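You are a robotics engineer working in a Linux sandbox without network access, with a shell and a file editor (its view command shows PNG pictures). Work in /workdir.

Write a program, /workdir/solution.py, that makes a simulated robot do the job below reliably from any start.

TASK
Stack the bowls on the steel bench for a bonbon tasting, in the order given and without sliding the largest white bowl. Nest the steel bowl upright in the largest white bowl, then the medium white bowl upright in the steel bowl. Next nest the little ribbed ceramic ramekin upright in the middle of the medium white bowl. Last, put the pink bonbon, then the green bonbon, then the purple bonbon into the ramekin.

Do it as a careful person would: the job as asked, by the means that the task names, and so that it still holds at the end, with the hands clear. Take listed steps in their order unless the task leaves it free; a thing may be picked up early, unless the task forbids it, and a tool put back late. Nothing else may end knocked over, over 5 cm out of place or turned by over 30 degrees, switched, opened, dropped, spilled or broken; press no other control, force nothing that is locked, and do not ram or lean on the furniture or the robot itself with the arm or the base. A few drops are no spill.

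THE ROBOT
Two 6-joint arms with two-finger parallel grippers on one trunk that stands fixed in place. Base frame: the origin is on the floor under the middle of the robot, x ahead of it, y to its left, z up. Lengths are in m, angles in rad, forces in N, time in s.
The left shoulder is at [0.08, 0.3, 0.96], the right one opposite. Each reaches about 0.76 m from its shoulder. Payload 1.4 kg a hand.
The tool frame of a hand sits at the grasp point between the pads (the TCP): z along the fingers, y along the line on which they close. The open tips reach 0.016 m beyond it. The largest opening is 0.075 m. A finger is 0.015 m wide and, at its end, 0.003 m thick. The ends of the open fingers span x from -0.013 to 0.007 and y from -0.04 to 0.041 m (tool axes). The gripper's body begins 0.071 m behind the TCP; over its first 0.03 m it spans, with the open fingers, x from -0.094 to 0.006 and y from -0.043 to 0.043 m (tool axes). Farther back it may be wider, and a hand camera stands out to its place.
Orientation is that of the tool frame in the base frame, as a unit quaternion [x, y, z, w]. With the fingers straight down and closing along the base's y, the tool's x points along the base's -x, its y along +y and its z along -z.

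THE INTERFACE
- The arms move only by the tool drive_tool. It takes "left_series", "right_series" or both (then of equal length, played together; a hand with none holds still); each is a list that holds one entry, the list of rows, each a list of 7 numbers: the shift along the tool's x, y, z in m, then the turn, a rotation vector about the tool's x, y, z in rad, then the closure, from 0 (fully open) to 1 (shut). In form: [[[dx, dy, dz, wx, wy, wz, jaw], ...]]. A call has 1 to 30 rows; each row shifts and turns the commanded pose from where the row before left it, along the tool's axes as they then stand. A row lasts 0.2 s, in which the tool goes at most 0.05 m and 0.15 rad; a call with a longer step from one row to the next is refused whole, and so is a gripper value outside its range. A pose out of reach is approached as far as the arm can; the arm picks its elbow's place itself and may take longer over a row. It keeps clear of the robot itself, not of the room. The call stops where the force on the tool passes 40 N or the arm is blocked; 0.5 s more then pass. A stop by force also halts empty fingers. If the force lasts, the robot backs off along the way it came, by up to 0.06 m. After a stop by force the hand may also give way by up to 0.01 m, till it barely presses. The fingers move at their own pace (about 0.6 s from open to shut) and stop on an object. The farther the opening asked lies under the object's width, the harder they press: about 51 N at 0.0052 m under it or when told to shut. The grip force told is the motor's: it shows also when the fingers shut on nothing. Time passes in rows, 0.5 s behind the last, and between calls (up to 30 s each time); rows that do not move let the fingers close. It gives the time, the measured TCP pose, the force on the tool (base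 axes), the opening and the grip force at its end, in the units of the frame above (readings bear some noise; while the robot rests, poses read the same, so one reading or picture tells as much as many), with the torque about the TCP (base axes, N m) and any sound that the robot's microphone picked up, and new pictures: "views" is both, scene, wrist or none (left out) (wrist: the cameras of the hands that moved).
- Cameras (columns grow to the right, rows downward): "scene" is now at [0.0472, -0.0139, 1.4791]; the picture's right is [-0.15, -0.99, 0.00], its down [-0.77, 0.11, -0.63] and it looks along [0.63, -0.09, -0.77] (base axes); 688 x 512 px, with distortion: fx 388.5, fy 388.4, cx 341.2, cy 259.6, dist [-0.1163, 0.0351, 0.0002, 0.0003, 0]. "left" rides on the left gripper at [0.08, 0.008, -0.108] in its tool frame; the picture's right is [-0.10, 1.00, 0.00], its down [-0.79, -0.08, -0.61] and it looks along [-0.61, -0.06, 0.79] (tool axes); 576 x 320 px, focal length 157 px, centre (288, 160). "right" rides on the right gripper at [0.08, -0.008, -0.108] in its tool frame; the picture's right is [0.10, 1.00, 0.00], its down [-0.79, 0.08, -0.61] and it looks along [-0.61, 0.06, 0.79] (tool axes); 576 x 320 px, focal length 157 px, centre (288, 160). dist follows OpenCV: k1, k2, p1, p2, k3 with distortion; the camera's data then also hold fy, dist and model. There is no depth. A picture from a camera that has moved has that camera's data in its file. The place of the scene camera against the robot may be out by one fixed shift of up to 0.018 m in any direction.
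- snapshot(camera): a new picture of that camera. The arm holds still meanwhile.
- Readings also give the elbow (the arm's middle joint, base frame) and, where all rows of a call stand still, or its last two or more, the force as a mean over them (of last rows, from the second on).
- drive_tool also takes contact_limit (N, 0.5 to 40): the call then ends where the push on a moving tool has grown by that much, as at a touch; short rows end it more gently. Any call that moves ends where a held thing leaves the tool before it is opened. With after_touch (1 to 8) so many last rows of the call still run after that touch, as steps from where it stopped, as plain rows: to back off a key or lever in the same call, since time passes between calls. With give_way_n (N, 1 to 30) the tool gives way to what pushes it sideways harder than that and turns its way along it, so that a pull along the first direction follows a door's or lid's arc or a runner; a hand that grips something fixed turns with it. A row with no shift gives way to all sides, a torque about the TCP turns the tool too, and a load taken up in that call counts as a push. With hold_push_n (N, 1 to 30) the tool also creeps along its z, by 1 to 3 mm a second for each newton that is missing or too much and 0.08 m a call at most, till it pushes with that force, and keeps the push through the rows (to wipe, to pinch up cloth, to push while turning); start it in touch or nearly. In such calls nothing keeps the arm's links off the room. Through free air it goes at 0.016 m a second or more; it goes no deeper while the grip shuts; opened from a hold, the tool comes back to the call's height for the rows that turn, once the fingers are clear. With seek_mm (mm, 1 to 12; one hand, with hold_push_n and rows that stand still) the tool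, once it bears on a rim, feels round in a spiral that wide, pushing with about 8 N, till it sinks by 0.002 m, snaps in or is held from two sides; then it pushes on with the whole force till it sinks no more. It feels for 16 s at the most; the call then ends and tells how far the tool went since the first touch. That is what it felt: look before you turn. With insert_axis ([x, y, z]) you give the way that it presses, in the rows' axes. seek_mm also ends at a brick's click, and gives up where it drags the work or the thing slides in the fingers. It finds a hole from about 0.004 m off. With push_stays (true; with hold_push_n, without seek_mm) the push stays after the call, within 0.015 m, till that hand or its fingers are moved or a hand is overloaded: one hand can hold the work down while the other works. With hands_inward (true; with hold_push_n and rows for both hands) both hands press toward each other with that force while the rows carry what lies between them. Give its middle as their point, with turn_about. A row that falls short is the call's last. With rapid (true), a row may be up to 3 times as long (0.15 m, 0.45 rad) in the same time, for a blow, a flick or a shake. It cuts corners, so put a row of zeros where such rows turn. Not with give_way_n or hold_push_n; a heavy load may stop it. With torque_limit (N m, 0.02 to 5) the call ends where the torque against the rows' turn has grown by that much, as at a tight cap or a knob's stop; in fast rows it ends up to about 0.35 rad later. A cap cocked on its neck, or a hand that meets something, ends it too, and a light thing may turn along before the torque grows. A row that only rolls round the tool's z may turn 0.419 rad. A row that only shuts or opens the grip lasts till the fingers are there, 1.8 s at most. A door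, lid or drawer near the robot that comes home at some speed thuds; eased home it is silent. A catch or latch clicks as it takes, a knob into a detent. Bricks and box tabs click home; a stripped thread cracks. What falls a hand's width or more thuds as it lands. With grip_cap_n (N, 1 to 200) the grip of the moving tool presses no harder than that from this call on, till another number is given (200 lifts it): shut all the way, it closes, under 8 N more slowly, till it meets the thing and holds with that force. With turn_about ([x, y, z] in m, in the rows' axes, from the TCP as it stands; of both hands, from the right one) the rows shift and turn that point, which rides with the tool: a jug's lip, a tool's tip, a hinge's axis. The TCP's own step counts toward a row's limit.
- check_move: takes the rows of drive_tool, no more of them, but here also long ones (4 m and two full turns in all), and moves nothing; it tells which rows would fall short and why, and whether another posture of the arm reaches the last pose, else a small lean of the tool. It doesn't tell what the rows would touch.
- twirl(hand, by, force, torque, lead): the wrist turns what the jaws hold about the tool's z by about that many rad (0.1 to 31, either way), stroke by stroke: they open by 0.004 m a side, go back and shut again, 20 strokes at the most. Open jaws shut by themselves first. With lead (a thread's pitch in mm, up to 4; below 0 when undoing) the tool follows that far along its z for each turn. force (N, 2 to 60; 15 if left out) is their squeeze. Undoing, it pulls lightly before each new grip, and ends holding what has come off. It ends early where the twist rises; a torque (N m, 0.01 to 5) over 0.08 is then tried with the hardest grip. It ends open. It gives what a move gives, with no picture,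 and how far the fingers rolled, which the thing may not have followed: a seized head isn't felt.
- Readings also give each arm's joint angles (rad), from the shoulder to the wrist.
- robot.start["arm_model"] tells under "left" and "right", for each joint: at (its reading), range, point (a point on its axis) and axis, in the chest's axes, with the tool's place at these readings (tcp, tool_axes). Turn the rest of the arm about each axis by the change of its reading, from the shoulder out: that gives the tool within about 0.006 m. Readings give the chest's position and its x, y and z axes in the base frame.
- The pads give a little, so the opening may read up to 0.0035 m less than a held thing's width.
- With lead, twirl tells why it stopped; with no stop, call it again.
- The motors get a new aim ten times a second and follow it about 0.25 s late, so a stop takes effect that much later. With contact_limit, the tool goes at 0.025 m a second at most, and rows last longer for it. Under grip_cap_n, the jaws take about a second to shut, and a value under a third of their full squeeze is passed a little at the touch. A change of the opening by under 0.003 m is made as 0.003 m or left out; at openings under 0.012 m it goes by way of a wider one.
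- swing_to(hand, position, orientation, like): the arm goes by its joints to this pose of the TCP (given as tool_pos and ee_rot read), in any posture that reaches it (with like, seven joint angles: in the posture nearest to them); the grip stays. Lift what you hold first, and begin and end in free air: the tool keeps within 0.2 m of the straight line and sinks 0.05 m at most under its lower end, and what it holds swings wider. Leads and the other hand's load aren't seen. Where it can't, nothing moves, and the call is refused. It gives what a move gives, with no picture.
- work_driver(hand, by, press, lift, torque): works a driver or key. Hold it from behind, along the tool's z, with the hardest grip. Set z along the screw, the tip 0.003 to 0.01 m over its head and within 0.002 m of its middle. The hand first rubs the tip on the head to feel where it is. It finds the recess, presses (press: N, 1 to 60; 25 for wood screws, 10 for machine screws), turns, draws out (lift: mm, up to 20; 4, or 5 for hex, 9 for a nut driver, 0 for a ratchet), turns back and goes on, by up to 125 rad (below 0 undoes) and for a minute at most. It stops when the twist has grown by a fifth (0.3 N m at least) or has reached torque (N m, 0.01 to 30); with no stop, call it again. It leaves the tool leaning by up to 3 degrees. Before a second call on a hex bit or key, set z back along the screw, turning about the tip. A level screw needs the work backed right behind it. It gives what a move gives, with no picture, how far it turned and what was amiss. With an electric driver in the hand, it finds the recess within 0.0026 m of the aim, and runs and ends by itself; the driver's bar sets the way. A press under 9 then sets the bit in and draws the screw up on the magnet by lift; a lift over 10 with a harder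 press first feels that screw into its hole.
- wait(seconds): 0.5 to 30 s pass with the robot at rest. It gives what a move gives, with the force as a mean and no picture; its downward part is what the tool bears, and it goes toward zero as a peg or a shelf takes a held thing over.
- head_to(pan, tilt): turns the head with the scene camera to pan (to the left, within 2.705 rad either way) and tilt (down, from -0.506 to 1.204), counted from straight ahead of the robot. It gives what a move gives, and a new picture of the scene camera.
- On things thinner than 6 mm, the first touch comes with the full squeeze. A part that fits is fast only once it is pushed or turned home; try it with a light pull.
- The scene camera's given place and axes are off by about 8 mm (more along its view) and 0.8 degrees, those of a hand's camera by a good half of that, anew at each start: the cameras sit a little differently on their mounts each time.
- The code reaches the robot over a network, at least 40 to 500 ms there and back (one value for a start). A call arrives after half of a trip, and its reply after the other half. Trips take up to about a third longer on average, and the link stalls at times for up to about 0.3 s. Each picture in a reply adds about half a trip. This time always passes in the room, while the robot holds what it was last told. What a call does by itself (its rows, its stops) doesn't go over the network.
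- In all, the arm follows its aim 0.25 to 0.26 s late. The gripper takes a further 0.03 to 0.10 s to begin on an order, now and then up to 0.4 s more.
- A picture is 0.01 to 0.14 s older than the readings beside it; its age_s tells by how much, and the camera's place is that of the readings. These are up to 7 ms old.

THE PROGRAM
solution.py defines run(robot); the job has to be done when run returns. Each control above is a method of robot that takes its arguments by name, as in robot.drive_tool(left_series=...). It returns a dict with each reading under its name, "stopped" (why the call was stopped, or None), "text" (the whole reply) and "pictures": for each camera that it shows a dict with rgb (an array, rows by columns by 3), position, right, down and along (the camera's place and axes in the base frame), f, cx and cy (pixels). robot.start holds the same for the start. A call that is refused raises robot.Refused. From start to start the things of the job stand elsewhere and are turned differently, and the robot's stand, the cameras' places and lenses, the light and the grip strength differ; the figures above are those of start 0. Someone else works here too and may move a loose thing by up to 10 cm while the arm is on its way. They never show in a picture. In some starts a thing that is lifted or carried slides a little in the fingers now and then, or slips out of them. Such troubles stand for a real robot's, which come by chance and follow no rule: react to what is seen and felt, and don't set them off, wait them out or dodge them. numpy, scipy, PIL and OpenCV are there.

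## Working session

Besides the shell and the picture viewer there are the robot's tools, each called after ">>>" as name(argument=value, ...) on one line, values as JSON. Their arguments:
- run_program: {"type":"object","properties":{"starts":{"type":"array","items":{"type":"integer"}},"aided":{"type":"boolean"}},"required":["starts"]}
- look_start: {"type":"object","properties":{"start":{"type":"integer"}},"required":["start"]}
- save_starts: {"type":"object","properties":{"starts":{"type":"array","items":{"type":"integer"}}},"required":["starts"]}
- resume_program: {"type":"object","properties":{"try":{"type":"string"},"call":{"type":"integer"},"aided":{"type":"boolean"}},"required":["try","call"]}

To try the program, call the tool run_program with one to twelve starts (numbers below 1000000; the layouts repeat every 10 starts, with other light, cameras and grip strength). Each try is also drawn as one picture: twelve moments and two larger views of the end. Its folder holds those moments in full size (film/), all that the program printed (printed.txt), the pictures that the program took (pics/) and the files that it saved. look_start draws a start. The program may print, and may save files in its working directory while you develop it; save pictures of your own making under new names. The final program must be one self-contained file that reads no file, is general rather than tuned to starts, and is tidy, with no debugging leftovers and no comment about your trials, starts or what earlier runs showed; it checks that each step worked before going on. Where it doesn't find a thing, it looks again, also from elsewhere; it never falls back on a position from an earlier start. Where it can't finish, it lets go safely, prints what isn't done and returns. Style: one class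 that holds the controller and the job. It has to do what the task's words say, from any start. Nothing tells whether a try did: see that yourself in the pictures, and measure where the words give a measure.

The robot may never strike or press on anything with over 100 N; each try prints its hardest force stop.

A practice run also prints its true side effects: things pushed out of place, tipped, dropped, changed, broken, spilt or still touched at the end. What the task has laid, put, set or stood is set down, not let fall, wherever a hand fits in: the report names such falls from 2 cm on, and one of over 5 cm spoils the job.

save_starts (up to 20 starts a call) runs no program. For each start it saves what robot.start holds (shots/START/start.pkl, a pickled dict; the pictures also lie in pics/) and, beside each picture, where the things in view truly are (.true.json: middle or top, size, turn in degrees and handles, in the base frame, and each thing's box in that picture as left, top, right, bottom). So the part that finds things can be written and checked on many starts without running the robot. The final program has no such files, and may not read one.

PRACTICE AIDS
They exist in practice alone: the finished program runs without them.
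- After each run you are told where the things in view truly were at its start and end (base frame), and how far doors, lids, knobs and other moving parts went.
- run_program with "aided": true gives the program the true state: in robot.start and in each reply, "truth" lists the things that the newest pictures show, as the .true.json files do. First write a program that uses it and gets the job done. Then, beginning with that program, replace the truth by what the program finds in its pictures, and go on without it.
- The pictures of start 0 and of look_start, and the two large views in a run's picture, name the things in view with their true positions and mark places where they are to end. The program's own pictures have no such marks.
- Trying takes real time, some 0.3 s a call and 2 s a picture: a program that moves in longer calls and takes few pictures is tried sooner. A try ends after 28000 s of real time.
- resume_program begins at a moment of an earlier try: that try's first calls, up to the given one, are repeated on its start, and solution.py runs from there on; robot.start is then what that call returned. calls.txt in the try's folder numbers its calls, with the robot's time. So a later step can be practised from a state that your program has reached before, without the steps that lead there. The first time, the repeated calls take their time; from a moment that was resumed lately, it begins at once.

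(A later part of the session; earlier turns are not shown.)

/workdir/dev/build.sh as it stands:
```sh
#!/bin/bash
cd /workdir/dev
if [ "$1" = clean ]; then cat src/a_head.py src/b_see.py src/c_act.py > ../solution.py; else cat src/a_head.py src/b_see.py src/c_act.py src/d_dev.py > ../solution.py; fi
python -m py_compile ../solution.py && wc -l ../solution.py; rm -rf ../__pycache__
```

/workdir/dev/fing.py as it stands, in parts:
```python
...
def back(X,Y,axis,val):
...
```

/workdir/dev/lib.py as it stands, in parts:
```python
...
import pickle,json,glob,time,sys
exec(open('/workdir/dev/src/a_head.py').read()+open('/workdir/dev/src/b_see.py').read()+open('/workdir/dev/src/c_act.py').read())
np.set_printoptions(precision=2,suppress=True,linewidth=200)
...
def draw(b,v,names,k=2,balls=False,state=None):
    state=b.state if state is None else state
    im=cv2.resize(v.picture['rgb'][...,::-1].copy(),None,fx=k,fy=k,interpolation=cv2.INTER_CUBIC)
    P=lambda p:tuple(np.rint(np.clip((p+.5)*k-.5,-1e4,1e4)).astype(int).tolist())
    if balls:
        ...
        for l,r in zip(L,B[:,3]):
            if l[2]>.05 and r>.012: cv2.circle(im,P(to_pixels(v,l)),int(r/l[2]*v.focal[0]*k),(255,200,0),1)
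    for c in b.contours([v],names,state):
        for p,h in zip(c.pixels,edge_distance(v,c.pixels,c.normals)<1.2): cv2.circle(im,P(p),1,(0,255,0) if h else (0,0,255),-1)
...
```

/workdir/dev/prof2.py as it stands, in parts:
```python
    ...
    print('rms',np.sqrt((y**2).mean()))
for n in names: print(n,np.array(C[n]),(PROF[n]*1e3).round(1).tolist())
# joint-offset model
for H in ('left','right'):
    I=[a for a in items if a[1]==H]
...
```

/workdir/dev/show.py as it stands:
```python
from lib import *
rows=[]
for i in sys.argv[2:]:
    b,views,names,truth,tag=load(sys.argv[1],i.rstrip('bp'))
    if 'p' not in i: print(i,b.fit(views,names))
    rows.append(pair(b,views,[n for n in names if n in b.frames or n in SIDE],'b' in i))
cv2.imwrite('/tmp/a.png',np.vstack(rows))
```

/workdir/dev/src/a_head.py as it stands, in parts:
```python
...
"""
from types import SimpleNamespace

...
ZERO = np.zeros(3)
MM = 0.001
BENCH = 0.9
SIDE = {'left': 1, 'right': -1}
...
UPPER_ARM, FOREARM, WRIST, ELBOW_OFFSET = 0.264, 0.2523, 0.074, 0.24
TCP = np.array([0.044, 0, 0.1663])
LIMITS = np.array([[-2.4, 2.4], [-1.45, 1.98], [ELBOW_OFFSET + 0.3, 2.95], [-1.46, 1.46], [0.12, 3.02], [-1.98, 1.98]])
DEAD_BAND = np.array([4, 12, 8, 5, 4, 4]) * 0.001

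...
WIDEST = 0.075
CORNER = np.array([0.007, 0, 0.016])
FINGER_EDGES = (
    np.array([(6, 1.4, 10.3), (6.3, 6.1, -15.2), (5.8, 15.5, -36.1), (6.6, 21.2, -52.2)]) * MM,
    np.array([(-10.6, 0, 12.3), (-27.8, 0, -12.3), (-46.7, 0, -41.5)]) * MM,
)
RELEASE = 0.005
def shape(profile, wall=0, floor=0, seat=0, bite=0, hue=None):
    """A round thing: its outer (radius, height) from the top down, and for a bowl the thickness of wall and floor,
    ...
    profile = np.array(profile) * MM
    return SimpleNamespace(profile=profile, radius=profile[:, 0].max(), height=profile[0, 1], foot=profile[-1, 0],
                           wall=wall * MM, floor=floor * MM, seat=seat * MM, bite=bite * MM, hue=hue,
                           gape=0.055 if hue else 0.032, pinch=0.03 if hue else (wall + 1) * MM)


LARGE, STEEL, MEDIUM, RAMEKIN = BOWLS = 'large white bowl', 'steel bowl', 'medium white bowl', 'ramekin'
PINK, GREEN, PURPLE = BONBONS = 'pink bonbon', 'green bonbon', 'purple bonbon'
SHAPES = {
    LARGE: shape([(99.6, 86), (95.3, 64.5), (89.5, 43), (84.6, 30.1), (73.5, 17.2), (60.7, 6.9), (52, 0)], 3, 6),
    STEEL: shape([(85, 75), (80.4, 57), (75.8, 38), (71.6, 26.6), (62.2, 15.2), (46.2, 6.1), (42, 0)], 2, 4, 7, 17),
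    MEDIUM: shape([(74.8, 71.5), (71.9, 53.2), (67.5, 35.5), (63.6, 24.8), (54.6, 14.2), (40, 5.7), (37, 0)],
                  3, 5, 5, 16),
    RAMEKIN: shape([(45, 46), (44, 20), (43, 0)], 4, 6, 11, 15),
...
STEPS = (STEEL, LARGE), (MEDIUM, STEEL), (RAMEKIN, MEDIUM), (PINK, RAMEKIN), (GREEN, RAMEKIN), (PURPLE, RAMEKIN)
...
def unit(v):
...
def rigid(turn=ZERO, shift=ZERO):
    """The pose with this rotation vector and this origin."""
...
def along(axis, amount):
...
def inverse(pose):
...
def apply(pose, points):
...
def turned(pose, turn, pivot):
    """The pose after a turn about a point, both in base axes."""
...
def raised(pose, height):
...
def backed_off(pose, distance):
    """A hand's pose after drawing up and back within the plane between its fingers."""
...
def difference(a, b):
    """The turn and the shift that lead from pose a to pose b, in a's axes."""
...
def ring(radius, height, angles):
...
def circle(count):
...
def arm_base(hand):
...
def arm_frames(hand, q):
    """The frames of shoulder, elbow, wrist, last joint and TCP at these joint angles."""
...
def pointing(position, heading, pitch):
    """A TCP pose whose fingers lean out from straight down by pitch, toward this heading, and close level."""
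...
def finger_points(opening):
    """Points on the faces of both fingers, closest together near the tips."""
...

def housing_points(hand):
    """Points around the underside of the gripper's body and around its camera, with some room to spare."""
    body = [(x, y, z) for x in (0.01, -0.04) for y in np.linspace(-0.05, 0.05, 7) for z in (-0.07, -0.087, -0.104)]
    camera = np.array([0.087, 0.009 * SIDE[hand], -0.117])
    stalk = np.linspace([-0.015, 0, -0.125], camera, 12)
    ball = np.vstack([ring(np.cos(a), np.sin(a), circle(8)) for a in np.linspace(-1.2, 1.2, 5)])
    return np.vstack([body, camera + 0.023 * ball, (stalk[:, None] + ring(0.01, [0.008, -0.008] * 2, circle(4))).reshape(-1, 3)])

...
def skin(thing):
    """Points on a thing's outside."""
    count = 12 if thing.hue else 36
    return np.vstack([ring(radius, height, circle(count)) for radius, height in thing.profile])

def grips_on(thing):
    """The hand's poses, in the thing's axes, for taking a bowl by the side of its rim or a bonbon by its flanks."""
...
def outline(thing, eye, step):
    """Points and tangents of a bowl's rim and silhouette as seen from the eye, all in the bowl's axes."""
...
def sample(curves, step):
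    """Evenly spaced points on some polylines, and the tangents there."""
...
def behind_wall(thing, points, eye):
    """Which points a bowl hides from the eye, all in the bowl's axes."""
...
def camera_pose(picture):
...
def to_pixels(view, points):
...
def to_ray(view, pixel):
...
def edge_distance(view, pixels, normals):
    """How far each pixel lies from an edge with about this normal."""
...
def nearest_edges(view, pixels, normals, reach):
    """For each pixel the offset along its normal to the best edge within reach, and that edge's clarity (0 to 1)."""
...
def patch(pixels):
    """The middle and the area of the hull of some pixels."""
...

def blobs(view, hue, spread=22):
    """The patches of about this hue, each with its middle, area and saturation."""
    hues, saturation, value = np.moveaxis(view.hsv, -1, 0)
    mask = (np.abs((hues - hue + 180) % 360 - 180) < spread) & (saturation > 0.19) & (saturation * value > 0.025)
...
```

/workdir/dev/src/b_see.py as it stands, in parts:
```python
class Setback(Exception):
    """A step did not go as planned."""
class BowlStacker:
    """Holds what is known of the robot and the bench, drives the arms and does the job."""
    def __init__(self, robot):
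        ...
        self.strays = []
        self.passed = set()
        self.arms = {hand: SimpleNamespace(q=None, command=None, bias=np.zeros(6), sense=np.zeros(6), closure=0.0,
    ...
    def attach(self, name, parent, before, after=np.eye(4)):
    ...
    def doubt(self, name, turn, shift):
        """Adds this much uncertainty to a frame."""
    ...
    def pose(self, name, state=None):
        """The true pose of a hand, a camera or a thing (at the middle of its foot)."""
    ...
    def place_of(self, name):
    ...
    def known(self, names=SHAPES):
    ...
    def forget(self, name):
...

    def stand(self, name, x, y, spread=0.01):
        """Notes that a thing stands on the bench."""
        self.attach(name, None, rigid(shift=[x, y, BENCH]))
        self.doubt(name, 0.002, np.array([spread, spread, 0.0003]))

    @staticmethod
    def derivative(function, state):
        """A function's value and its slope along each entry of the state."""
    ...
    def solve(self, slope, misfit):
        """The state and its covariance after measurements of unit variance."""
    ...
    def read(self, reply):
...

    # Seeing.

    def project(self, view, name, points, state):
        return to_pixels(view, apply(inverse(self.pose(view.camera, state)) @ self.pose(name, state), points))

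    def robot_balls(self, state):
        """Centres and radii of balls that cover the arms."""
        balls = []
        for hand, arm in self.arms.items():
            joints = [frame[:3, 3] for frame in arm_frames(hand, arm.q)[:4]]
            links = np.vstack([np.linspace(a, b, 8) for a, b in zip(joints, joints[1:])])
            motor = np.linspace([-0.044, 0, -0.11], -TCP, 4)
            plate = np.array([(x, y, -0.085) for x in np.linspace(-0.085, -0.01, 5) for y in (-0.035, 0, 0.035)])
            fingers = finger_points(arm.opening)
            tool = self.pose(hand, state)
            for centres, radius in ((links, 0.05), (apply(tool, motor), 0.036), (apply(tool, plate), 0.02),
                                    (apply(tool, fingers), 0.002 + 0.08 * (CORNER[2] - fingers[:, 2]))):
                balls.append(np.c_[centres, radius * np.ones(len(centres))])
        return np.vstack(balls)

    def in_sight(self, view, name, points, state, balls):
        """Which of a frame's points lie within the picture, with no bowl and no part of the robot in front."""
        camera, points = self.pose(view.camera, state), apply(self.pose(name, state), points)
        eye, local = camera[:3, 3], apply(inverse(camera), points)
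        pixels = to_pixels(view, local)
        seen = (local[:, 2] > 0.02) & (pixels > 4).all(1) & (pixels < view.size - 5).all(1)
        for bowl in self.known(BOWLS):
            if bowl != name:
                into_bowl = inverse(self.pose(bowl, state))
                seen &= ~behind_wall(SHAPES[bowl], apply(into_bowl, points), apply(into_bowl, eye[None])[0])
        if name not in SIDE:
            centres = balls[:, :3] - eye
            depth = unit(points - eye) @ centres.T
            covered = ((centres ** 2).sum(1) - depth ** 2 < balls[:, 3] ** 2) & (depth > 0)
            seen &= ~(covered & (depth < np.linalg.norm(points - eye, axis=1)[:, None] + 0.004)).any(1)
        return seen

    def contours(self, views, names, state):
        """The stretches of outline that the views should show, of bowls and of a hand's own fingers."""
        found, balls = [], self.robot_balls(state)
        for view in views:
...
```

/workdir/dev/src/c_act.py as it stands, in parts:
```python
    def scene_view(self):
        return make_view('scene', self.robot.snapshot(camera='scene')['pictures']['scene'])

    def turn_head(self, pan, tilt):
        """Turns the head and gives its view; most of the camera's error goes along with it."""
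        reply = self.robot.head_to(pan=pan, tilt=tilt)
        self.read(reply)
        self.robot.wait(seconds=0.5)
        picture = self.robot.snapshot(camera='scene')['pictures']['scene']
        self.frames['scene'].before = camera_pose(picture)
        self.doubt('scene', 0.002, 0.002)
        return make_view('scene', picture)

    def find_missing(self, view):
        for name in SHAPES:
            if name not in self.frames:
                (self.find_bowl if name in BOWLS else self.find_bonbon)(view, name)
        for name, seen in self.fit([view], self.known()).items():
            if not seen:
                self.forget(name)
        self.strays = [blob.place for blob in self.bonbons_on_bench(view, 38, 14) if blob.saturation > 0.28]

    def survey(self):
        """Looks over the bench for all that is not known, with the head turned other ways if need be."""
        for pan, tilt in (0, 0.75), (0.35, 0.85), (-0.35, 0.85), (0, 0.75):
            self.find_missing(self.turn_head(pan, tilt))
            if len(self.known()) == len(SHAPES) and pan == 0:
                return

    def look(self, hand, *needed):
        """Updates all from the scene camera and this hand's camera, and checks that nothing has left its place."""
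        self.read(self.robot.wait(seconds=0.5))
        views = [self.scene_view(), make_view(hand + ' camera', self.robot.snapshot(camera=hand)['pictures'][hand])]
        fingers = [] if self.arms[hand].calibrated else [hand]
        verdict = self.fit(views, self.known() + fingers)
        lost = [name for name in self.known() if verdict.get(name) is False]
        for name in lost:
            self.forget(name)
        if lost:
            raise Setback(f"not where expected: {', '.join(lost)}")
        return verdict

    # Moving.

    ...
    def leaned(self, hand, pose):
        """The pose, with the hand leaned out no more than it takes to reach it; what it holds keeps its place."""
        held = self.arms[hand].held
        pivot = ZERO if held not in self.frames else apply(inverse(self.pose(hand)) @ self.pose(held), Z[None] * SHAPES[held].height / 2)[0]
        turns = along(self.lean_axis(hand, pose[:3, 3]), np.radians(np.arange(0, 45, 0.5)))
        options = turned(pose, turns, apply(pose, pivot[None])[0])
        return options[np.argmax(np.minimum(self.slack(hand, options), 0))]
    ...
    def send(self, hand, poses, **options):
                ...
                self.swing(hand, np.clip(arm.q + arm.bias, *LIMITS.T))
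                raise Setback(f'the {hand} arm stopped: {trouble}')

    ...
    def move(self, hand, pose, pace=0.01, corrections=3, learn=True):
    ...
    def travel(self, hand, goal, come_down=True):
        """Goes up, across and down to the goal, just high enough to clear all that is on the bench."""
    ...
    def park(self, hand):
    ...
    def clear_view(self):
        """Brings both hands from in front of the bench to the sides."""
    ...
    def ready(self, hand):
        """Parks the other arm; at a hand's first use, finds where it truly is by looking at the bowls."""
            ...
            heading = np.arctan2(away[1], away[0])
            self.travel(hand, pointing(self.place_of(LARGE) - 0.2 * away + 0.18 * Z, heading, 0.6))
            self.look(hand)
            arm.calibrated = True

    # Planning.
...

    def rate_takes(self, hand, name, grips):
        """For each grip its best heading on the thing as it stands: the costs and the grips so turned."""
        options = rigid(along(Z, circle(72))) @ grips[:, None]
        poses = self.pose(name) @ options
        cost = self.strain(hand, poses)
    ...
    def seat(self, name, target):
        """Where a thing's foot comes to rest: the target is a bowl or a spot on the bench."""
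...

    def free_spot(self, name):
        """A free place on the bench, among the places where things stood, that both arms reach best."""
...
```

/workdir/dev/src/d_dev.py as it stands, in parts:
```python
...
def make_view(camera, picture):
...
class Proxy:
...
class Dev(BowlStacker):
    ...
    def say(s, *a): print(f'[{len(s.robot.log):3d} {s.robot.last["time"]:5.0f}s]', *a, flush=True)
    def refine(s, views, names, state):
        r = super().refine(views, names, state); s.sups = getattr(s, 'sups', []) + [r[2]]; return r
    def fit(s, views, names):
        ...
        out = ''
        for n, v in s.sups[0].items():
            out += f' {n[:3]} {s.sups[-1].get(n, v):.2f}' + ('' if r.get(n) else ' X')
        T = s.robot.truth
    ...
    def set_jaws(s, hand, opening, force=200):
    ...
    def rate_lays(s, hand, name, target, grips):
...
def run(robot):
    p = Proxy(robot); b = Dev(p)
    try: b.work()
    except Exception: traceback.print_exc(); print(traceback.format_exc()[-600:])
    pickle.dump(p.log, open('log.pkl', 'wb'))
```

```bash
cd /workdir/dev/src; python - <<'E'
b=open('b_see.py').read()
head=b[:b.index("    # Seeing.")]
see='''    # Seeing.

    def project(self, view, name, points, state):
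        return to_pixels(view, apply(inverse(self.pose(view.camera, state)) @ self.pose(name, state), points))

    def robot_balls(self, state):
        """Centres and radii of balls that cover the arms."""
        balls = []
        for hand, arm in self.arms.items():
            shoulder, elbow, wrist, last, _ = arm_frames(hand, arm.q + state[self.slot[hand + ' joints']])
            tool, fingers = self.pose(hand, state), finger_points(arm.opening)
            plate = [(x, y, z) for x in np.linspace(-0.085, -0.01, 5) for y in (-0.04, 0, 0.04) for z in (-0.07, -0.09)]
            parts = ((shoulder, np.linspace(ZERO, UPPER_ARM * Z, 8), 0.055),
                     (elbow, np.linspace(ZERO, [-0.058, 0, 0.014], 3), 0.055),
                     (elbow, np.linspace([-0.058, 0, 0.014], FOREARM * Z, 10), 0.052),
                     (wrist, np.linspace([0, 0, WRIST], [-0.075, 0, WRIST], 4), 0.045),
                     (tool, np.linspace([-0.044, 0, -0.11], -TCP, 4), 0.036),
                     (tool, np.array(plate), 0.02),
                     (tool, fingers, 0.0015 + 0.08 * (CORNER[2] - fingers[:, 2])),
                     (tool, np.linspace([-0.015, 0, -0.125], camera_body(hand), 9), np.r_[[0.009] * 8, 0.022]))
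            balls += [np.c_[apply(frame, centres), radius * np.ones(len(centres))] for frame, centres, radius in parts]
        return np.vstack(balls)

    def in_sight(self, view, name, points, state, balls):
        """Which of a frame's points lie within the picture, with no bowl and no part of the robot in front."""
        camera, points = self.pose(view.camera, state), apply(self.pose(name, state), points)
        eye, local = camera[:3, 3], apply(inverse(camera), points)
        pixels = to_pixels(view, local)
        seen = (local[:, 2] > 0.02) & (pixels > 4).all(1) & (pixels < view.size - 5).all(1)
        for bowl in self.known(BOWLS):
            if bowl != name:
                into_bowl = inverse(self.pose(bowl, state))
                seen &= ~behind_wall(SHAPES[bowl], apply(into_bowl, points), apply(into_bowl, eye[None])[0])
        if name not in SIDE:
            balls = balls[np.linalg.norm(balls[:, :3] - eye, axis=1) > 0.04]
            centres = balls[:, :3] - eye
            depth = unit(points - eye) @ centres.T
            covered = ((centres ** 2).sum(1) - depth ** 2 < balls[:, 3] ** 2) & (depth > 0)
            seen &= ~(covered & (depth < np.linalg.norm(points - eye, axis=1)[:, None] + 0.004)).any(1)
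        return seen

    def contours(self, pairs, state):
        """The stretches of outline, of bowls and of a hand's own fingers, that should show in each view."""
        found, balls = [], self.robot_balls(state)
        for view, name in pairs:
            if name in BOWLS:
                eye = (inverse(self.pose(name, state)) @ self.pose(view.camera, state))[:3, 3]
                points, tangents = outline(SHAPES[name], eye, max(4 * np.linalg.norm(eye) / view.focal[0], 0.003))
            elif view.camera == name + ' camera':
                edges = [edge + Y * self.arms[name].opening / 2 for edge in FINGER_EDGES]
                points, tangents = sample(edges + [edge * [1, -1, 1] for edge in edges], 0.003)
            else:
                continue
            seen = self.in_sight(view, name, points, state, balls)
            if seen.sum() >= 12:
                points, tangents = points[seen], tangents[seen]
                pixels, ahead = (self.project(view, name, at, state) for at in (points, points + tangents * MM))
                found.append(SimpleNamespace(view=view, name=name, share=seen.mean(), points=points, pixels=pixels,
                                             normals=unit(ahead - pixels)[:, ::-1] * [1, -1]))
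        return found

    def normal_slope(self, contour, state):
        """How a contour's pixels move along their normals as the state changes."""
        slope = self.derivative(lambda at: self.project(contour.view, contour.name, contour.points, at), state)[1]
        return np.einsum('nc,nck->nk', contour.normals, slope)

    def search(self, pairs):
        """The likely state whose outlines lie best on the pictures' edges, found by annealed sampling."""
        contours, root = self.contours(pairs, self.state), self.root()
        if not contours:
            return self.state
        slope = np.vstack([self.normal_slope(contour, self.state) for contour in contours]) @ root
        _, pixels, directions = np.linalg.svd(slope / 10, full_matrices=False)
        directions, pixels = directions[pixels > 0.7], pixels[pixels > 0.7]
        if not len(pixels):
            return self.state
        random = np.random.default_rng(0)
        draws = random.normal(size=(3000 if pixels[0] > 6 else 600, len(pixels))) * 1.2
        draws[0] = 0
        for blur in np.geomspace(np.clip(pixels[0] / 3, 2, 6), 1.2, 12 if pixels[0] > 6 else 6):
            states = self.state + draws @ directions @ root.T
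            score = -0.5 * (draws ** 2).sum(1)
            for contour in contours:
                at = self.project(contour.view, contour.name, contour.points[::2], states)
                gap = edge_distance(contour.view, at, contour.normals[::2])
                score += (1 / (1 + (gap / blur) ** 2)).sum(1)
            best = draws[np.argsort(-score)[:40]]
            jitter = np.minimum(blur / pixels, 0.6) * random.uniform(0.2, 1.5, (800, 1))
            draws = np.vstack([best, np.repeat(best, 20, axis=0) + random.normal(size=jitter.shape) * jitter])
        return self.state + best[0] @ directions @ root.T

    def sightings(self, pairs, state):
        """For each bonbon that should show, how far off the patch of its colour lies, if there is one nearby."""
        found, balls = [], self.robot_balls(state)
        for view, name in pairs:
            if name not in BONBONS:
                continue
            points = skin(SHAPES[name])
            seen = self.in_sight(view, name, points, state, balls)
            if seen.sum() < 10:
                continue
            pixels, slope = self.derivative(lambda at: self.project(view, name, points, at), state)
            (middle, area), whole = patch(pixels[seen]), patch(pixels)[1]
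            near = [blob.middle - middle for blob in view.blobs[name] if 0.5 * area < blob.area < 1.7 * whole
                    and np.linalg.norm(blob.middle - middle) < 2 + whole ** 0.5]
            if area > max(0.35 * whole, 25):
                found.append(SimpleNamespace(view=view, name=name, share=area / whole, slope=slope[seen].mean(0),
                                             misfit=min(near, key=np.linalg.norm, default=None),
                                             noise=0.4 + whole ** 0.5 * (0.03 + 0.25 * (1 - area / whole))))
        return found

    def refine(self, pairs, state):
        """Pulls the outlines onto the nearest edges. Gives the state, its covariance, and for each thing in each
        view a mark: the share of it that is in sight, the part of that which the picture bears out, and how far
        that is beyond chance."""
        for reach in (4, 3, 2.5, 2.5):
            slopes, misfits = [np.zeros((1, len(state)))], [np.zeros(1)]
            for contour in self.contours(pairs, state):
                offset, clarity = nearest_edges(contour.view, contour.pixels, contour.normals, reach)
                weight = np.sqrt(clarity / (1 + (3 * offset / reach) ** 2) / (1 + len(offset) / 25)) / 0.5
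                slopes.append(self.normal_slope(contour, state) * weight[:, None])
                misfits.append(offset * weight)
            for sighting in self.sightings(pairs, state):
                if sighting.misfit is not None:
                    slopes.append(sighting.slope / sighting.noise)
                    misfits.append(sighting.misfit / sighting.noise)
            slope = np.vstack(slopes)
            state, covariance = self.solve(slope, np.concatenate(misfits) + slope @ (state - self.state))
        contours, sightings = self.contours(pairs, state), self.sightings(pairs, state)
        for mark in contours:
            mark.support = (edge_distance(mark.view, mark.pixels, mark.normals) < 1.2).mean()
            mark.weight = (mark.support - 0.3) * len(mark.pixels) ** 0.5
        for mark in sightings:
            mark.support = float(mark.misfit is not None and np.linalg.norm(mark.misfit) < 3 * mark.noise)
            mark.weight, mark.share = 3 * mark.support, mark.share ** 3
        return state, covariance, contours + sightings

    def fit(self, views, names):
        """Updates the state from the things that are about where they were expected. Gives the cameras that have
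        confirmed each thing, and the things that are clearly not there."""
        pairs, absent = [(view, name) for view in views for name in names], set()
        while True:
            state, covariance, marks = self.refine(pairs, self.search(pairs))
            worst = min(marks, key=lambda mark: mark.support, default=None)
            if worst is None or worst.support >= 0.45:
                break
            pairs = [(view, name) for view, name in pairs if view is not worst.view or name != worst.name]
            if worst.support < 0.35 and worst.share > 0.5:
                absent.add(worst.name)
        self.state, self.covariance = state, covariance
        seen = {name: {mark.view.camera for mark in marks if mark.name == name and mark.weight > 1.4} for name in names}
        return seen, [name for name in SHAPES if name in absent and not seen[name]]

    def point_at(self, view, pixel, height):
        """Where the ray through a pixel comes down to this height."""
        camera = self.pose(view.camera)
        ray = camera[:3, :3] @ to_ray(view, pixel)
        return camera[:3, 3] + ray * (height - camera[2, 3]) / min(ray[2], -1e-6)

    @staticmethod
    def within_reach(points):
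        span = np.min([np.linalg.norm(points[..., :2] - arm_base(hand)[:2], axis=-1) for hand in SIDE], axis=0)
        return (span < 0.77) & (points[..., 0] > 0.4)

    def gap_to_bowls(self, points, name):
        """How far a thing that stood at these points would be from the other bowls on the bench."""
        gaps = [np.linalg.norm(points[..., :2] - self.place_of(bowl)[:2], axis=-1) - SHAPES[bowl].radius
                for bowl in self.known(BOWLS) if bowl != name and self.frames[bowl].parent is None]
        return np.min(gaps + [np.ones(points.shape[:-1])], axis=0) - SHAPES[name].radius

    def find_bowl(self, view, name):
        """Searches the bench for a bowl's rim, then tries its whole outline at the best places and in its nest."""
        thing = SHAPES[name]
        grid = np.stack(np.meshgrid(np.arange(0.4, 0.85, 0.004), np.arange(-0.8, 0.8, 0.004), [BENCH]), -1)[:, :, 0]
        free = self.within_reach(grid) & (self.gap_to_bowls(grid, name) > -0.025)
        rims = grid[free][:, None] + ring(thing.radius - thing.wall / 2, thing.height, circle(40))
        pixels = to_pixels(view, apply(inverse(self.pose(view.camera)), rims))
        normals = (np.roll(pixels, 1, axis=1) - np.roll(pixels, -1, axis=1))[..., ::-1] * [1, -1]
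        score = np.zeros(free.shape)
        score[free] = (1 / (1 + (edge_distance(view, pixels, normals) / 1.5) ** 2)).mean(1)
        peaks = (score == maximum_filter(score, 7)) & free
        guesses = [partial(self.stand, name, place) for place in grid[peaks][np.argsort(-score[peaks])[:4]]]
        if name in self.handled:
            guesses += [partial(self.nest, name, bowl, ZERO, 0.01) for bowl in self.known(BOWLS[:BOWLS.index(name)])]
        weights = []
        for guess in guesses:
            guess()
            marks = self.refine([(view, name)], self.search([(view, name)]))[2]
            weights.append(sum(mark.weight for mark in marks))
        self.forget(name)
        if max(weights, default=0) > 2.3:
            guesses[np.argmax(weights)]()

    def small_on_bench(self, view, patches):
        """Those of the patches that have a bonbon's size if they lie on the bench, each with its place there."""
        for blob in patches:
            blob.place = self.point_at(view, blob.middle, BENCH + 0.008)
            depth = apply(inverse(self.pose(view.camera)), blob.place[None])[0, 2]
            width = np.sqrt(4 * blob.area / np.pi) * depth / view.focal[0]
            if self.within_reach(blob.place) and 0.018 < width < 0.042:
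                yield blob

    def find_bonbon(self, view, name):
        """Searches for a bonbon's colour: in the bowls, if it has been handled, and on the bench."""
        thing = SHAPES[name]
        for bowl in self.known(BOWLS)[::-1] if name in self.handled else ():
            foot, around = self.place_of(bowl), SHAPES[bowl]
            for blob in sorted(view.blobs[name], key=lambda blob: -blob.area):
                if np.linalg.norm((self.point_at(view, blob.middle, foot[2] + around.height) - foot)[:2]) < around.radius:
                    offset = (self.point_at(view, blob.middle, foot[2] + around.floor + 0.012) - foot) * [1, 1, 0]
                    room = around.radius - around.wall - thing.radius
                    return self.nest(name, bowl, offset * min(1, room / max(np.linalg.norm(offset), MM)), 0.005)
        found = list(self.small_on_bench(view, view.blobs[name]))
        if found:
            self.stand(name, min(found, key=lambda blob: blob.place[0]).place)

'''
head=head.replace('''    def stand(self, name, x, y, spread=0.01):
        """Notes that a thing stands on the bench."""
        self.attach(name, None, rigid(shift=[x, y, BENCH]))
        self.doubt(name, 0.002, np.array([spread, spread, 0.0003]))
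''','''    def stand(self, name, place, spread=0.01):
        """Notes that a thing stands on the bench."""
        self.attach(name, None, rigid(shift=[*place[:2], BENCH]))
        self.doubt(name, 0.002, np.array([spread, spread, 0.0003]))

    def nest(self, name, bowl, offset, spread):
        """Notes that a thing lies in a bowl, about this far from its middle."""
        self.attach(name, bowl, rigid(shift=offset + SHAPES[name].seat * Z))
        self.doubt(name, 8 * spread * (name in BOWLS), np.array([spread, spread, 0.4 * spread]))
''').replace("self.passed = set()","self.handled, self.passed_on = set(), set()\n        self.bench_seen = None")
open('b_see.py','w').write(head+see)

a=open('a_head.py').read()
a=a.replace("from types import","from functools import partial\nfrom types import")
a=a.replace('''def housing_points(hand):''','''def camera_body(hand):
    return np.array([0.087, 0.009 * SIDE[hand], -0.117])


def housing_points(hand):''').replace('''    camera = np.array([0.087, 0.009 * SIDE[hand], -0.117])
    stalk = np.linspace([-0.015, 0, -0.125], camera, 12)
''','''    stalk = np.linspace([-0.015, 0, -0.125], camera_body(hand), 12)[:, None] + ring(0.01, [0.008, -0.008] * 2, circle(4))
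''').replace("np.vstack([body, camera + 0.023 * ball, (stalk[:, None] + ring(0.01, [0.008, -0.008] * 2, circle(4))).reshape(-1, 3)])","np.vstack([body, camera_body(hand) + 0.023 * ball, stalk.reshape(-1, 3)])")
a=a.replace('''    count = 12 if thing.hue else 36
    return np.vstack([ring(radius, height, circle(count)) for radius, height in thing.profile])''','''    radii, heights = thing.profile[::-1].T
    return np.vstack([ring(np.interp(height, heights, radii), height, circle(16 if thing.hue else 36))
                      for height in np.linspace(0, thing.height, 7)])''')
a=a.replace('''    return SimpleNamespace(
        camera=camera, size=np.array(rgb.shape[1::-1]), dx=dx, dy=dy, grain=grain, distance=np.array(distance),
        hsv=cv2.cvtColor(cv2.GaussianBlur(rgb, (0, 0), 0.7) / white / 255, cv2.COLOR_RGB2HSV),
''','''    hsv = cv2.cvtColor(cv2.GaussianBlur(rgb, (0, 0), 0.7) / white / 255, cv2.COLOR_RGB2HSV)
    patches = {name: blobs(hsv, SHAPES[name].hue, 22) for name in BONBONS}
    patches[PINK] = [blob for blob in patches[PINK] if blob.saturation < 0.5]
    return SimpleNamespace(
        camera=camera, size=np.array(rgb.shape[1::-1]), dx=dx, dy=dy, grain=grain, distance=np.array(distance),
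        hsv=hsv, blobs=patches,
''').replace("def blobs(view, hue, spread=22):","def blobs(hsv, hue, spread):").replace("np.moveaxis(view.hsv, -1, 0)","np.moveaxis(hsv, -1, 0)")
a=a.replace("DEAD_BAND = np.array([4, 12, 8, 5, 4, 4]) * 0.001","DEAD_BAND = np.array([4, 12, 8, 7, 5, 3]) * 0.001\nSOFTNESS = np.array([0.0125, 0.0125, 0.0125, 0.067, 0.067, 0.067])")
open('a_head.py','w').write(a)

c=open('c_act.py').read()
look='''    def scene_view(self):
        return make_view('scene', self.robot.snapshot(camera='scene')['pictures']['scene'])

    def turn_head(self, pan, tilt):
        """Turns the head and gives its view; most of the camera's error goes along with it."""
        if (pan, tilt) != self.head:
            self.head = pan, tilt
            self.robot.head_to(pan=pan, tilt=tilt)
            self.doubt('scene', 0.002, 0.002)
        self.read(self.robot.wait(seconds=0.5))
        picture = self.robot.snapshot(camera='scene')['pictures']['scene']
        self.frames['scene'].before = camera_pose(picture)
        return make_view('scene', picture)

    def update(self, views, extra=()):
        """Fits all that is known to the views. What is in a bowl or a hand may have shifted there and gets a wider
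        search; what still does not show is forgotten. Gives the cameras that confirmed each thing."""
        for name in self.known():
            held = self.frames[name].parent in SIDE
            self.doubt(name, 0.015 * (held and name in BOWLS), 0.0015 if held else np.array([0.0005, 0.0005, 0]))
        seen, absent = self.fit(views, self.known() + list(extra))
        shifted = [name for name in self.known() if self.frames[name].parent and (
            name in absent or self.frames[name].parent in SIDE and not seen[name])]
        if shifted:
            for name in shifted:
                self.doubt(name, 0.12 * (name in BOWLS), 0.008)
            seen, absent = self.fit(views, self.known())
        for name in absent:
            self.forget(name)
        return seen

    def find_missing(self, view):
        self.update([view])
        for name in SHAPES:
            if name not in self.frames and name not in self.holding().values():
                (self.find_bowl if name in BOWLS else self.find_bonbon)(view, name)
        self.update([view])
        self.strays = [blob.place for blob in self.small_on_bench(view, blobs(view.hsv, 40, 16))]

    def survey(self):
        """Looks over the bench for all that is not known, with the head turned other ways too if need be."""
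        for pan, tilt in (0, 0.75), (0.4, 0.85), (-0.4, 0.85), (0, 0.75):
            self.find_missing(self.turn_head(pan, tilt))
            if self.known() == list(SHAPES) and pan == 0:
                break

    def look(self, hand, *needed):
        """Updates all from the scene camera and this hand's camera, and checks that nothing has left its place."""
        self.read(self.robot.wait(seconds=0.5))
        views = [self.scene_view(), make_view(hand + ' camera', self.robot.snapshot(camera=hand)['pictures'][hand])]
        before = self.known()
        seen = self.update(views, () if self.arms[hand].calibrated else [hand])
        lost = [name for name in before if name not in self.frames or name in needed and not seen[name]]
        if lost:
            raise Setback(f"Not seen where expected: {', '.join(lost)}.")
        return seen

'''
c=look+c[c.index("    # Moving."):]
c=c.replace('''            self.travel(hand, pointing(self.place_of(LARGE) - 0.2 * away + 0.18 * Z, heading, 0.6))
            self.look(hand)
            arm.calibrated = True
''','''            self.set_jaws(hand, WIDEST)
            for distance, height in (0.2, 0.18), (0.26, 0.16), (0.15, 0.21):
                self.travel(hand, pointing(self.place_of(LARGE) - distance * away + height * Z, heading, 0.6))
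                if hand + ' camera' in self.look(hand)[LARGE]:
                    arm.calibrated = True
                    return
            raise Setback(f"The {hand} hand's camera does not find the {LARGE}.")
''')
c=c.replace('''        held = self.arms[hand].held
        if held in self.frames:
            body''','''        held = self.arms[hand].held
        relief = np.maximum(relief, BENCH + max([0] + [SHAPES[name].height for name in SHAPES if name not in self.frames]))
        if held in self.frames:
            body''')
c=c.replace("f'the {hand} arm stopped: {trouble}'","f'The {hand} arm stopped: {trouble}'")
c=c[:c.index("    def free_spot")]+'''    def free_spot(self, name, hands):
        """A free place on the bench, among the places where things stood, that these hands reach best."""
        grid = np.stack(np.meshgrid(np.arange(0.4, 0.8, 0.01), np.arange(-0.6, 0.6, 0.01), [BENCH]), -1).reshape(-1, 3)
        room = np.array([cv2.pointPolygonTest(self.bench_seen, tuple(point[:2]), True) for point in grid])
        others = [np.linalg.norm(grid - self.place_of(other), axis=1) - SHAPES[other].radius
                  for other in self.known() if other != name and self.frames[other].parent is None]
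        gap = np.min(others + [np.ones(len(grid))], axis=0) - SHAPES[name].radius
        span = np.max([np.linalg.norm(grid[:, :2] - arm_base(hand)[:2], axis=1) for hand in hands], axis=0)
        cost = np.maximum(span, 0.56) + 2 * np.maximum(0.045 - gap, 0) + np.maximum(SHAPES[name].foot + 0.03 - room, 0) / 2
        cost[(room < SHAPES[name].foot + 0.005) | (gap < 0.012)] = np.inf
        return grid[cost.argmin()] if np.isfinite(cost.min()) else None

    def plan(self, name, target):
        """The hand, the grip and the goal for the next move of a thing. Where the hand that can take it reaches the
        target badly, the goal is a spot on the bench from which the other hand takes it on."""
        grips = grips_on(SHAPES[name])
        takes = {hand: self.rate_takes(hand, name, self.pose(name), grips) for hand in SIDE}
        lays = {hand: self.rate_lays(hand, name, target, grips)[0] for hand in SIDE}
        ways = [(takes[hand][0] + lays[hand], hand, target) for hand in SIDE]
        spot = None if name in self.passed_on else self.free_spot(name, SIDE)
        for hand, other in (('left', 'right'), ('right', 'left')) if spot is not None else ():
            onward = (self.rate_takes(other, name, rigid(shift=spot), grips)[0] + lays[other]).min()
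            ways.append((takes[hand][0] + self.rate_lays(hand, name, spot, grips)[0] + onward + 3, hand, spot))
        cost, hand, goal = min(ways, key=lambda way: way[0].min())
        if not np.isfinite(cost.min()):
            self.forget(name)
            raise Setback(f'No grip reaches the {name}.')
        return hand, takes[hand][1][cost.argmin()], goal

    # The job.

    def holding(self):
        return {hand: arm.held for hand, arm in self.arms.items() if arm.held}

    def check_grip(self, hand):
        """A hand that holds a thing is open by about that thing's width."""
        arm = self.arms[hand]
        if not 0.4 * SHAPES[arm.held].pinch < arm.opening < SHAPES[arm.held].pinch + 0.008:
            raise Setback(f'The {hand} hand does not hold the {arm.held}.')

    def sag(self, hand, name):
        """How much the joints give under the weight of a thing in the hand."""
        arm = self.arms[hand]
        middle = (inverse(self.pose(hand)) @ self.pose(name))[:3, 3]
        slope = self.derivative(lambda q: apply(arm_frames(hand, q)[-1], middle[None])[..., 0, 2], arm.q)[1]
        return SOFTNESS * slope * (2.0 if name in BOWLS else 0.1)

    def take(self, hand, name, grip):
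        """Picks a thing up, and checks that it has come along."""
        arm, thing = self.arms[hand], SHAPES[name]
        self.set_jaws(hand, thing.gape)
        self.travel(hand, backed_off(self.pose(name) @ grip, 0.07))
        self.look(hand, name)
        self.move(hand, backed_off(self.pose(name) @ grip, 0.03), 0.015, 1)
        self.look(hand, name)
        for _ in range(3):
            self.move(hand, self.pose(name) @ grip)
            self.look(hand, name)
            miss = difference(self.pose(name) @ grip, self.pose(hand))[1]
            if np.linalg.norm(miss * [1, 0.5, 1]) < 0.0025:
                break
        arm.held, arm.empty_bias = name, arm.bias
        self.handled.add(name)
        self.set_jaws(hand, 0, 200 if name in BOWLS else 4)
        self.check_grip(hand)
        self.attach(name, hand, np.eye(4), rigid(shift=miss[1] * Y) @ inverse(self.pose(hand)) @ self.pose(name))
        self.doubt(name, 0.05 * (name in BOWLS), 0.003)
        arm.bias = arm.bias + self.sag(hand, name)
        self.move(hand, raised(self.pose(hand), 0.035), corrections=1)
        self.look(hand, name)
        self.check_grip(hand)

    def lay(self, hand, name, target):
        """Sets the thing in the hand down in a bowl or on the bench, and draws the hand back."""
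        arm, thing = self.arms[hand], SHAPES[name]

        def held():
            return inverse(self.pose(name)) @ self.pose(hand)

        def choose():
            cost, releases = self.rate_lays(hand, name, target, held()[None])
            if not np.isfinite(cost[0]):
                raise Setback(f'The {name} cannot be set down as it is held.')
            return releases[0]

        def goal(height):
            return raised(rigid(shift=self.seat(name, target)) @ release @ held(), height)

        release = choose()
        self.travel(hand, goal(0), come_down=False)
        self.look(hand)
        release = choose()
        self.move(hand, goal(self.pose(hand)[2, 3] - goal(0)[2, 3]), corrections=1)
        for height in 0.04, 0.014:
            self.move(hand, goal(min(height, self.pose(hand)[2, 3] - goal(0)[2, 3])), corrections=2)
            self.look(hand)
            self.check_grip(hand)
        self.move(hand, goal(0.005), 0.005, 2)
        self.move(hand, goal(-0.001), 0.004, 0, False)
        arm.bias = arm.empty_bias
        if release[2, 3] < 0.003:
            self.move(hand, goal(-0.001), 0.004, 0, False)
        self.set_jaws(hand, arm.opening + RELEASE + 0.001)
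        arm.held = None
        if isinstance(target, str):
            self.nest(name, target, (self.place_of(name) - self.place_of(target)) * [1, 1, 0], 0.004)
        else:
            self.stand(name, self.place_of(name), 0.005)
            self.passed_on.add(name)
        self.move(hand, backed_off(self.pose(hand), 0.06), corrections=0)
        self.look(hand)

    def is_done(self, name, target):
        """Whether a thing is in its bowl, and if it is a bowl itself, upright and in the middle."""
        if name not in self.frames or self.frames[name].parent != target:
            return False
        offset = np.linalg.norm((self.place_of(name) - self.place_of(target))[:2])
        return name in BONBONS or offset < 0.013 and self.pose(name)[2, 2] > np.cos(0.16)

    def steps_left(self):
        return [step for step in STEPS if not self.is_done(*step)]

    def advance(self, name, target):
        """Moves a thing once: into its bowl, or to where the other hand can go on with it."""
        missing = [thing for thing in (name, target) if thing not in self.frames]
        if missing:
            raise Setback(f"Not found: {', '.join(missing)}.")
        if self.holding():
            (hand, name), = self.holding().items()
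            return self.lay(hand, name, dict(STEPS)[name])
        hand, grip, goal = self.plan(name, target)
        self.ready(hand)
        self.take(hand, name, grip)
        self.lay(hand, name, goal)

    def recover(self):
        """After a setback: draws back, lets go of a grip that has failed, and looks for all that is not known."""
        for hand, arm in self.arms.items():
            if arm.held:
                try:
                    self.check_grip(hand)
                except Setback:
                    self.forget(arm.held)
                if arm.held not in self.frames or self.frames[arm.held].parent != hand:
                    self.forget(arm.held)
                    self.set_jaws(hand, arm.opening + RELEASE)
                    arm.held, arm.bias = None, arm.empty_bias
            if not arm.parked and not arm.held:
                self.move(hand, backed_off(self.pose(hand), 0.04), corrections=0)
                self.park(hand)
        self.survey()

    def work(self):
        self.clear_view()
        self.survey()
        feet = [self.place_of(name) + ring(SHAPES[name].foot, 0, circle(12)) for name in self.known()]
        self.bench_seen = cv2.convexHull(np.vstack(feet)[:, :2].astype(np.float32))
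        troubled = False
        for _ in range(20):
            try:
                if troubled:
                    self.recover()
                troubled = False
                if self.steps_left():
                    self.advance(*self.steps_left()[0])
                else:
                    for hand in SIDE:
                        self.park(hand)
                    self.survey()
                    if not self.steps_left():
                        break
            except Setback as setback:
                print(setback)
                troubled = True
        for name, target in self.steps_left():
            print(f'Not done: the {name} is not in the {target}.')


def run(robot):
    BowlStacker(robot).work()
'''
c=c.replace('''    def rate_takes(self, hand, name, grips):
        """For each grip its best heading on the thing as it stands: the costs and the grips so turned."""
        options = rigid(along(Z, circle(72))) @ grips[:, None]
        poses = self.pose(name) @ options''','''    def rate_takes(self, hand, name, pose, grips):
        """For each grip its best heading on the thing at this pose: the costs and the grips so turned."""
        options = rigid(along(Z, circle(72))) @ grips[:, None]
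        poses = pose @ options''')
open('c_act.py','w').write(c)
b=open('b_see.py').read().replace("self.bench_seen = None","self.bench_seen = self.head = None");open('b_see.py','w').write(b)

d=open('d_dev.py').read()
d=d.replace('''    def refine(s, views, names, state):
        r = super().refine(views, names, state); s.sups = getattr(s, 'sups', []) + [r[2]]; return r''','''    def refine(s, pairs, state):
        r = super().refine(pairs, state); s.sups = getattr(s, 'sups', []) + [{(m.name, m.view.camera): m.support for m in r[2]}]; return r
    def recover(s):
        s.say('RECOVER'); return super().recover()''')
d=d.replace('''        for n, v in s.sups[0].items():
            out += f' {n[:3]} {s.sups[-1].get(n, v):.2f}' + ('' if r.get(n) else ' X')''','''        for n in names:
            a = [next((f'{u[n, v.camera] * 100:.0f}' + ('' if u is s.sups[-1] else 'x') for u in s.sups[::-1] if (n, v.camera) in u), '-') for v in views]
            if set(a) != {'-'}: out += f' {n[:3]} ' + '/'.join(a) + (' GONE' if n in r[1] else '')''')
d=d.replace("except Exception: traceback.print_exc(); print(traceback.format_exc()[-600:])","except Exception: print(traceback.format_exc()[-900:])\n    print('real', round(time.time() - t0), 'cpu', round(time.process_time()))").replace("p = Proxy(robot); b = Dev(p)","p = Proxy(robot); b = Dev(p); t0 = time.time()")
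open('d_dev.py','w').write(d)
l=open('../lib.py').read().replace("b.contours([v],names,state)","b.contours([(v,n) for n in names],state)");open('../lib.py','w').write(l)
E
cd ..; python show.py 6 16b 11b; ./build.sh
```

```text
16b ({'large white bowl': {'left camera', 'scene'}, 'steel bowl': {'scene'}, 'medium white bowl': {'left camera', 'scene'}, 'ramekin': set(), 'pink bonbon': {'scene'}, 'green bonbon': set(), 'purple bonbon': {'scene'}}, [])
11b ({'large white bowl': {'left camera', 'scene'}, 'steel bowl': {'scene'}, 'medium white bowl': {'left camera', 'scene'}, 'ramekin': {'scene'}, 'pink bonbon': {'scene'}, 'green bonbon': {'scene'}, 'purple bonbon': {'left camera', 'scene'}}, [])
1222 ../solution.py
```

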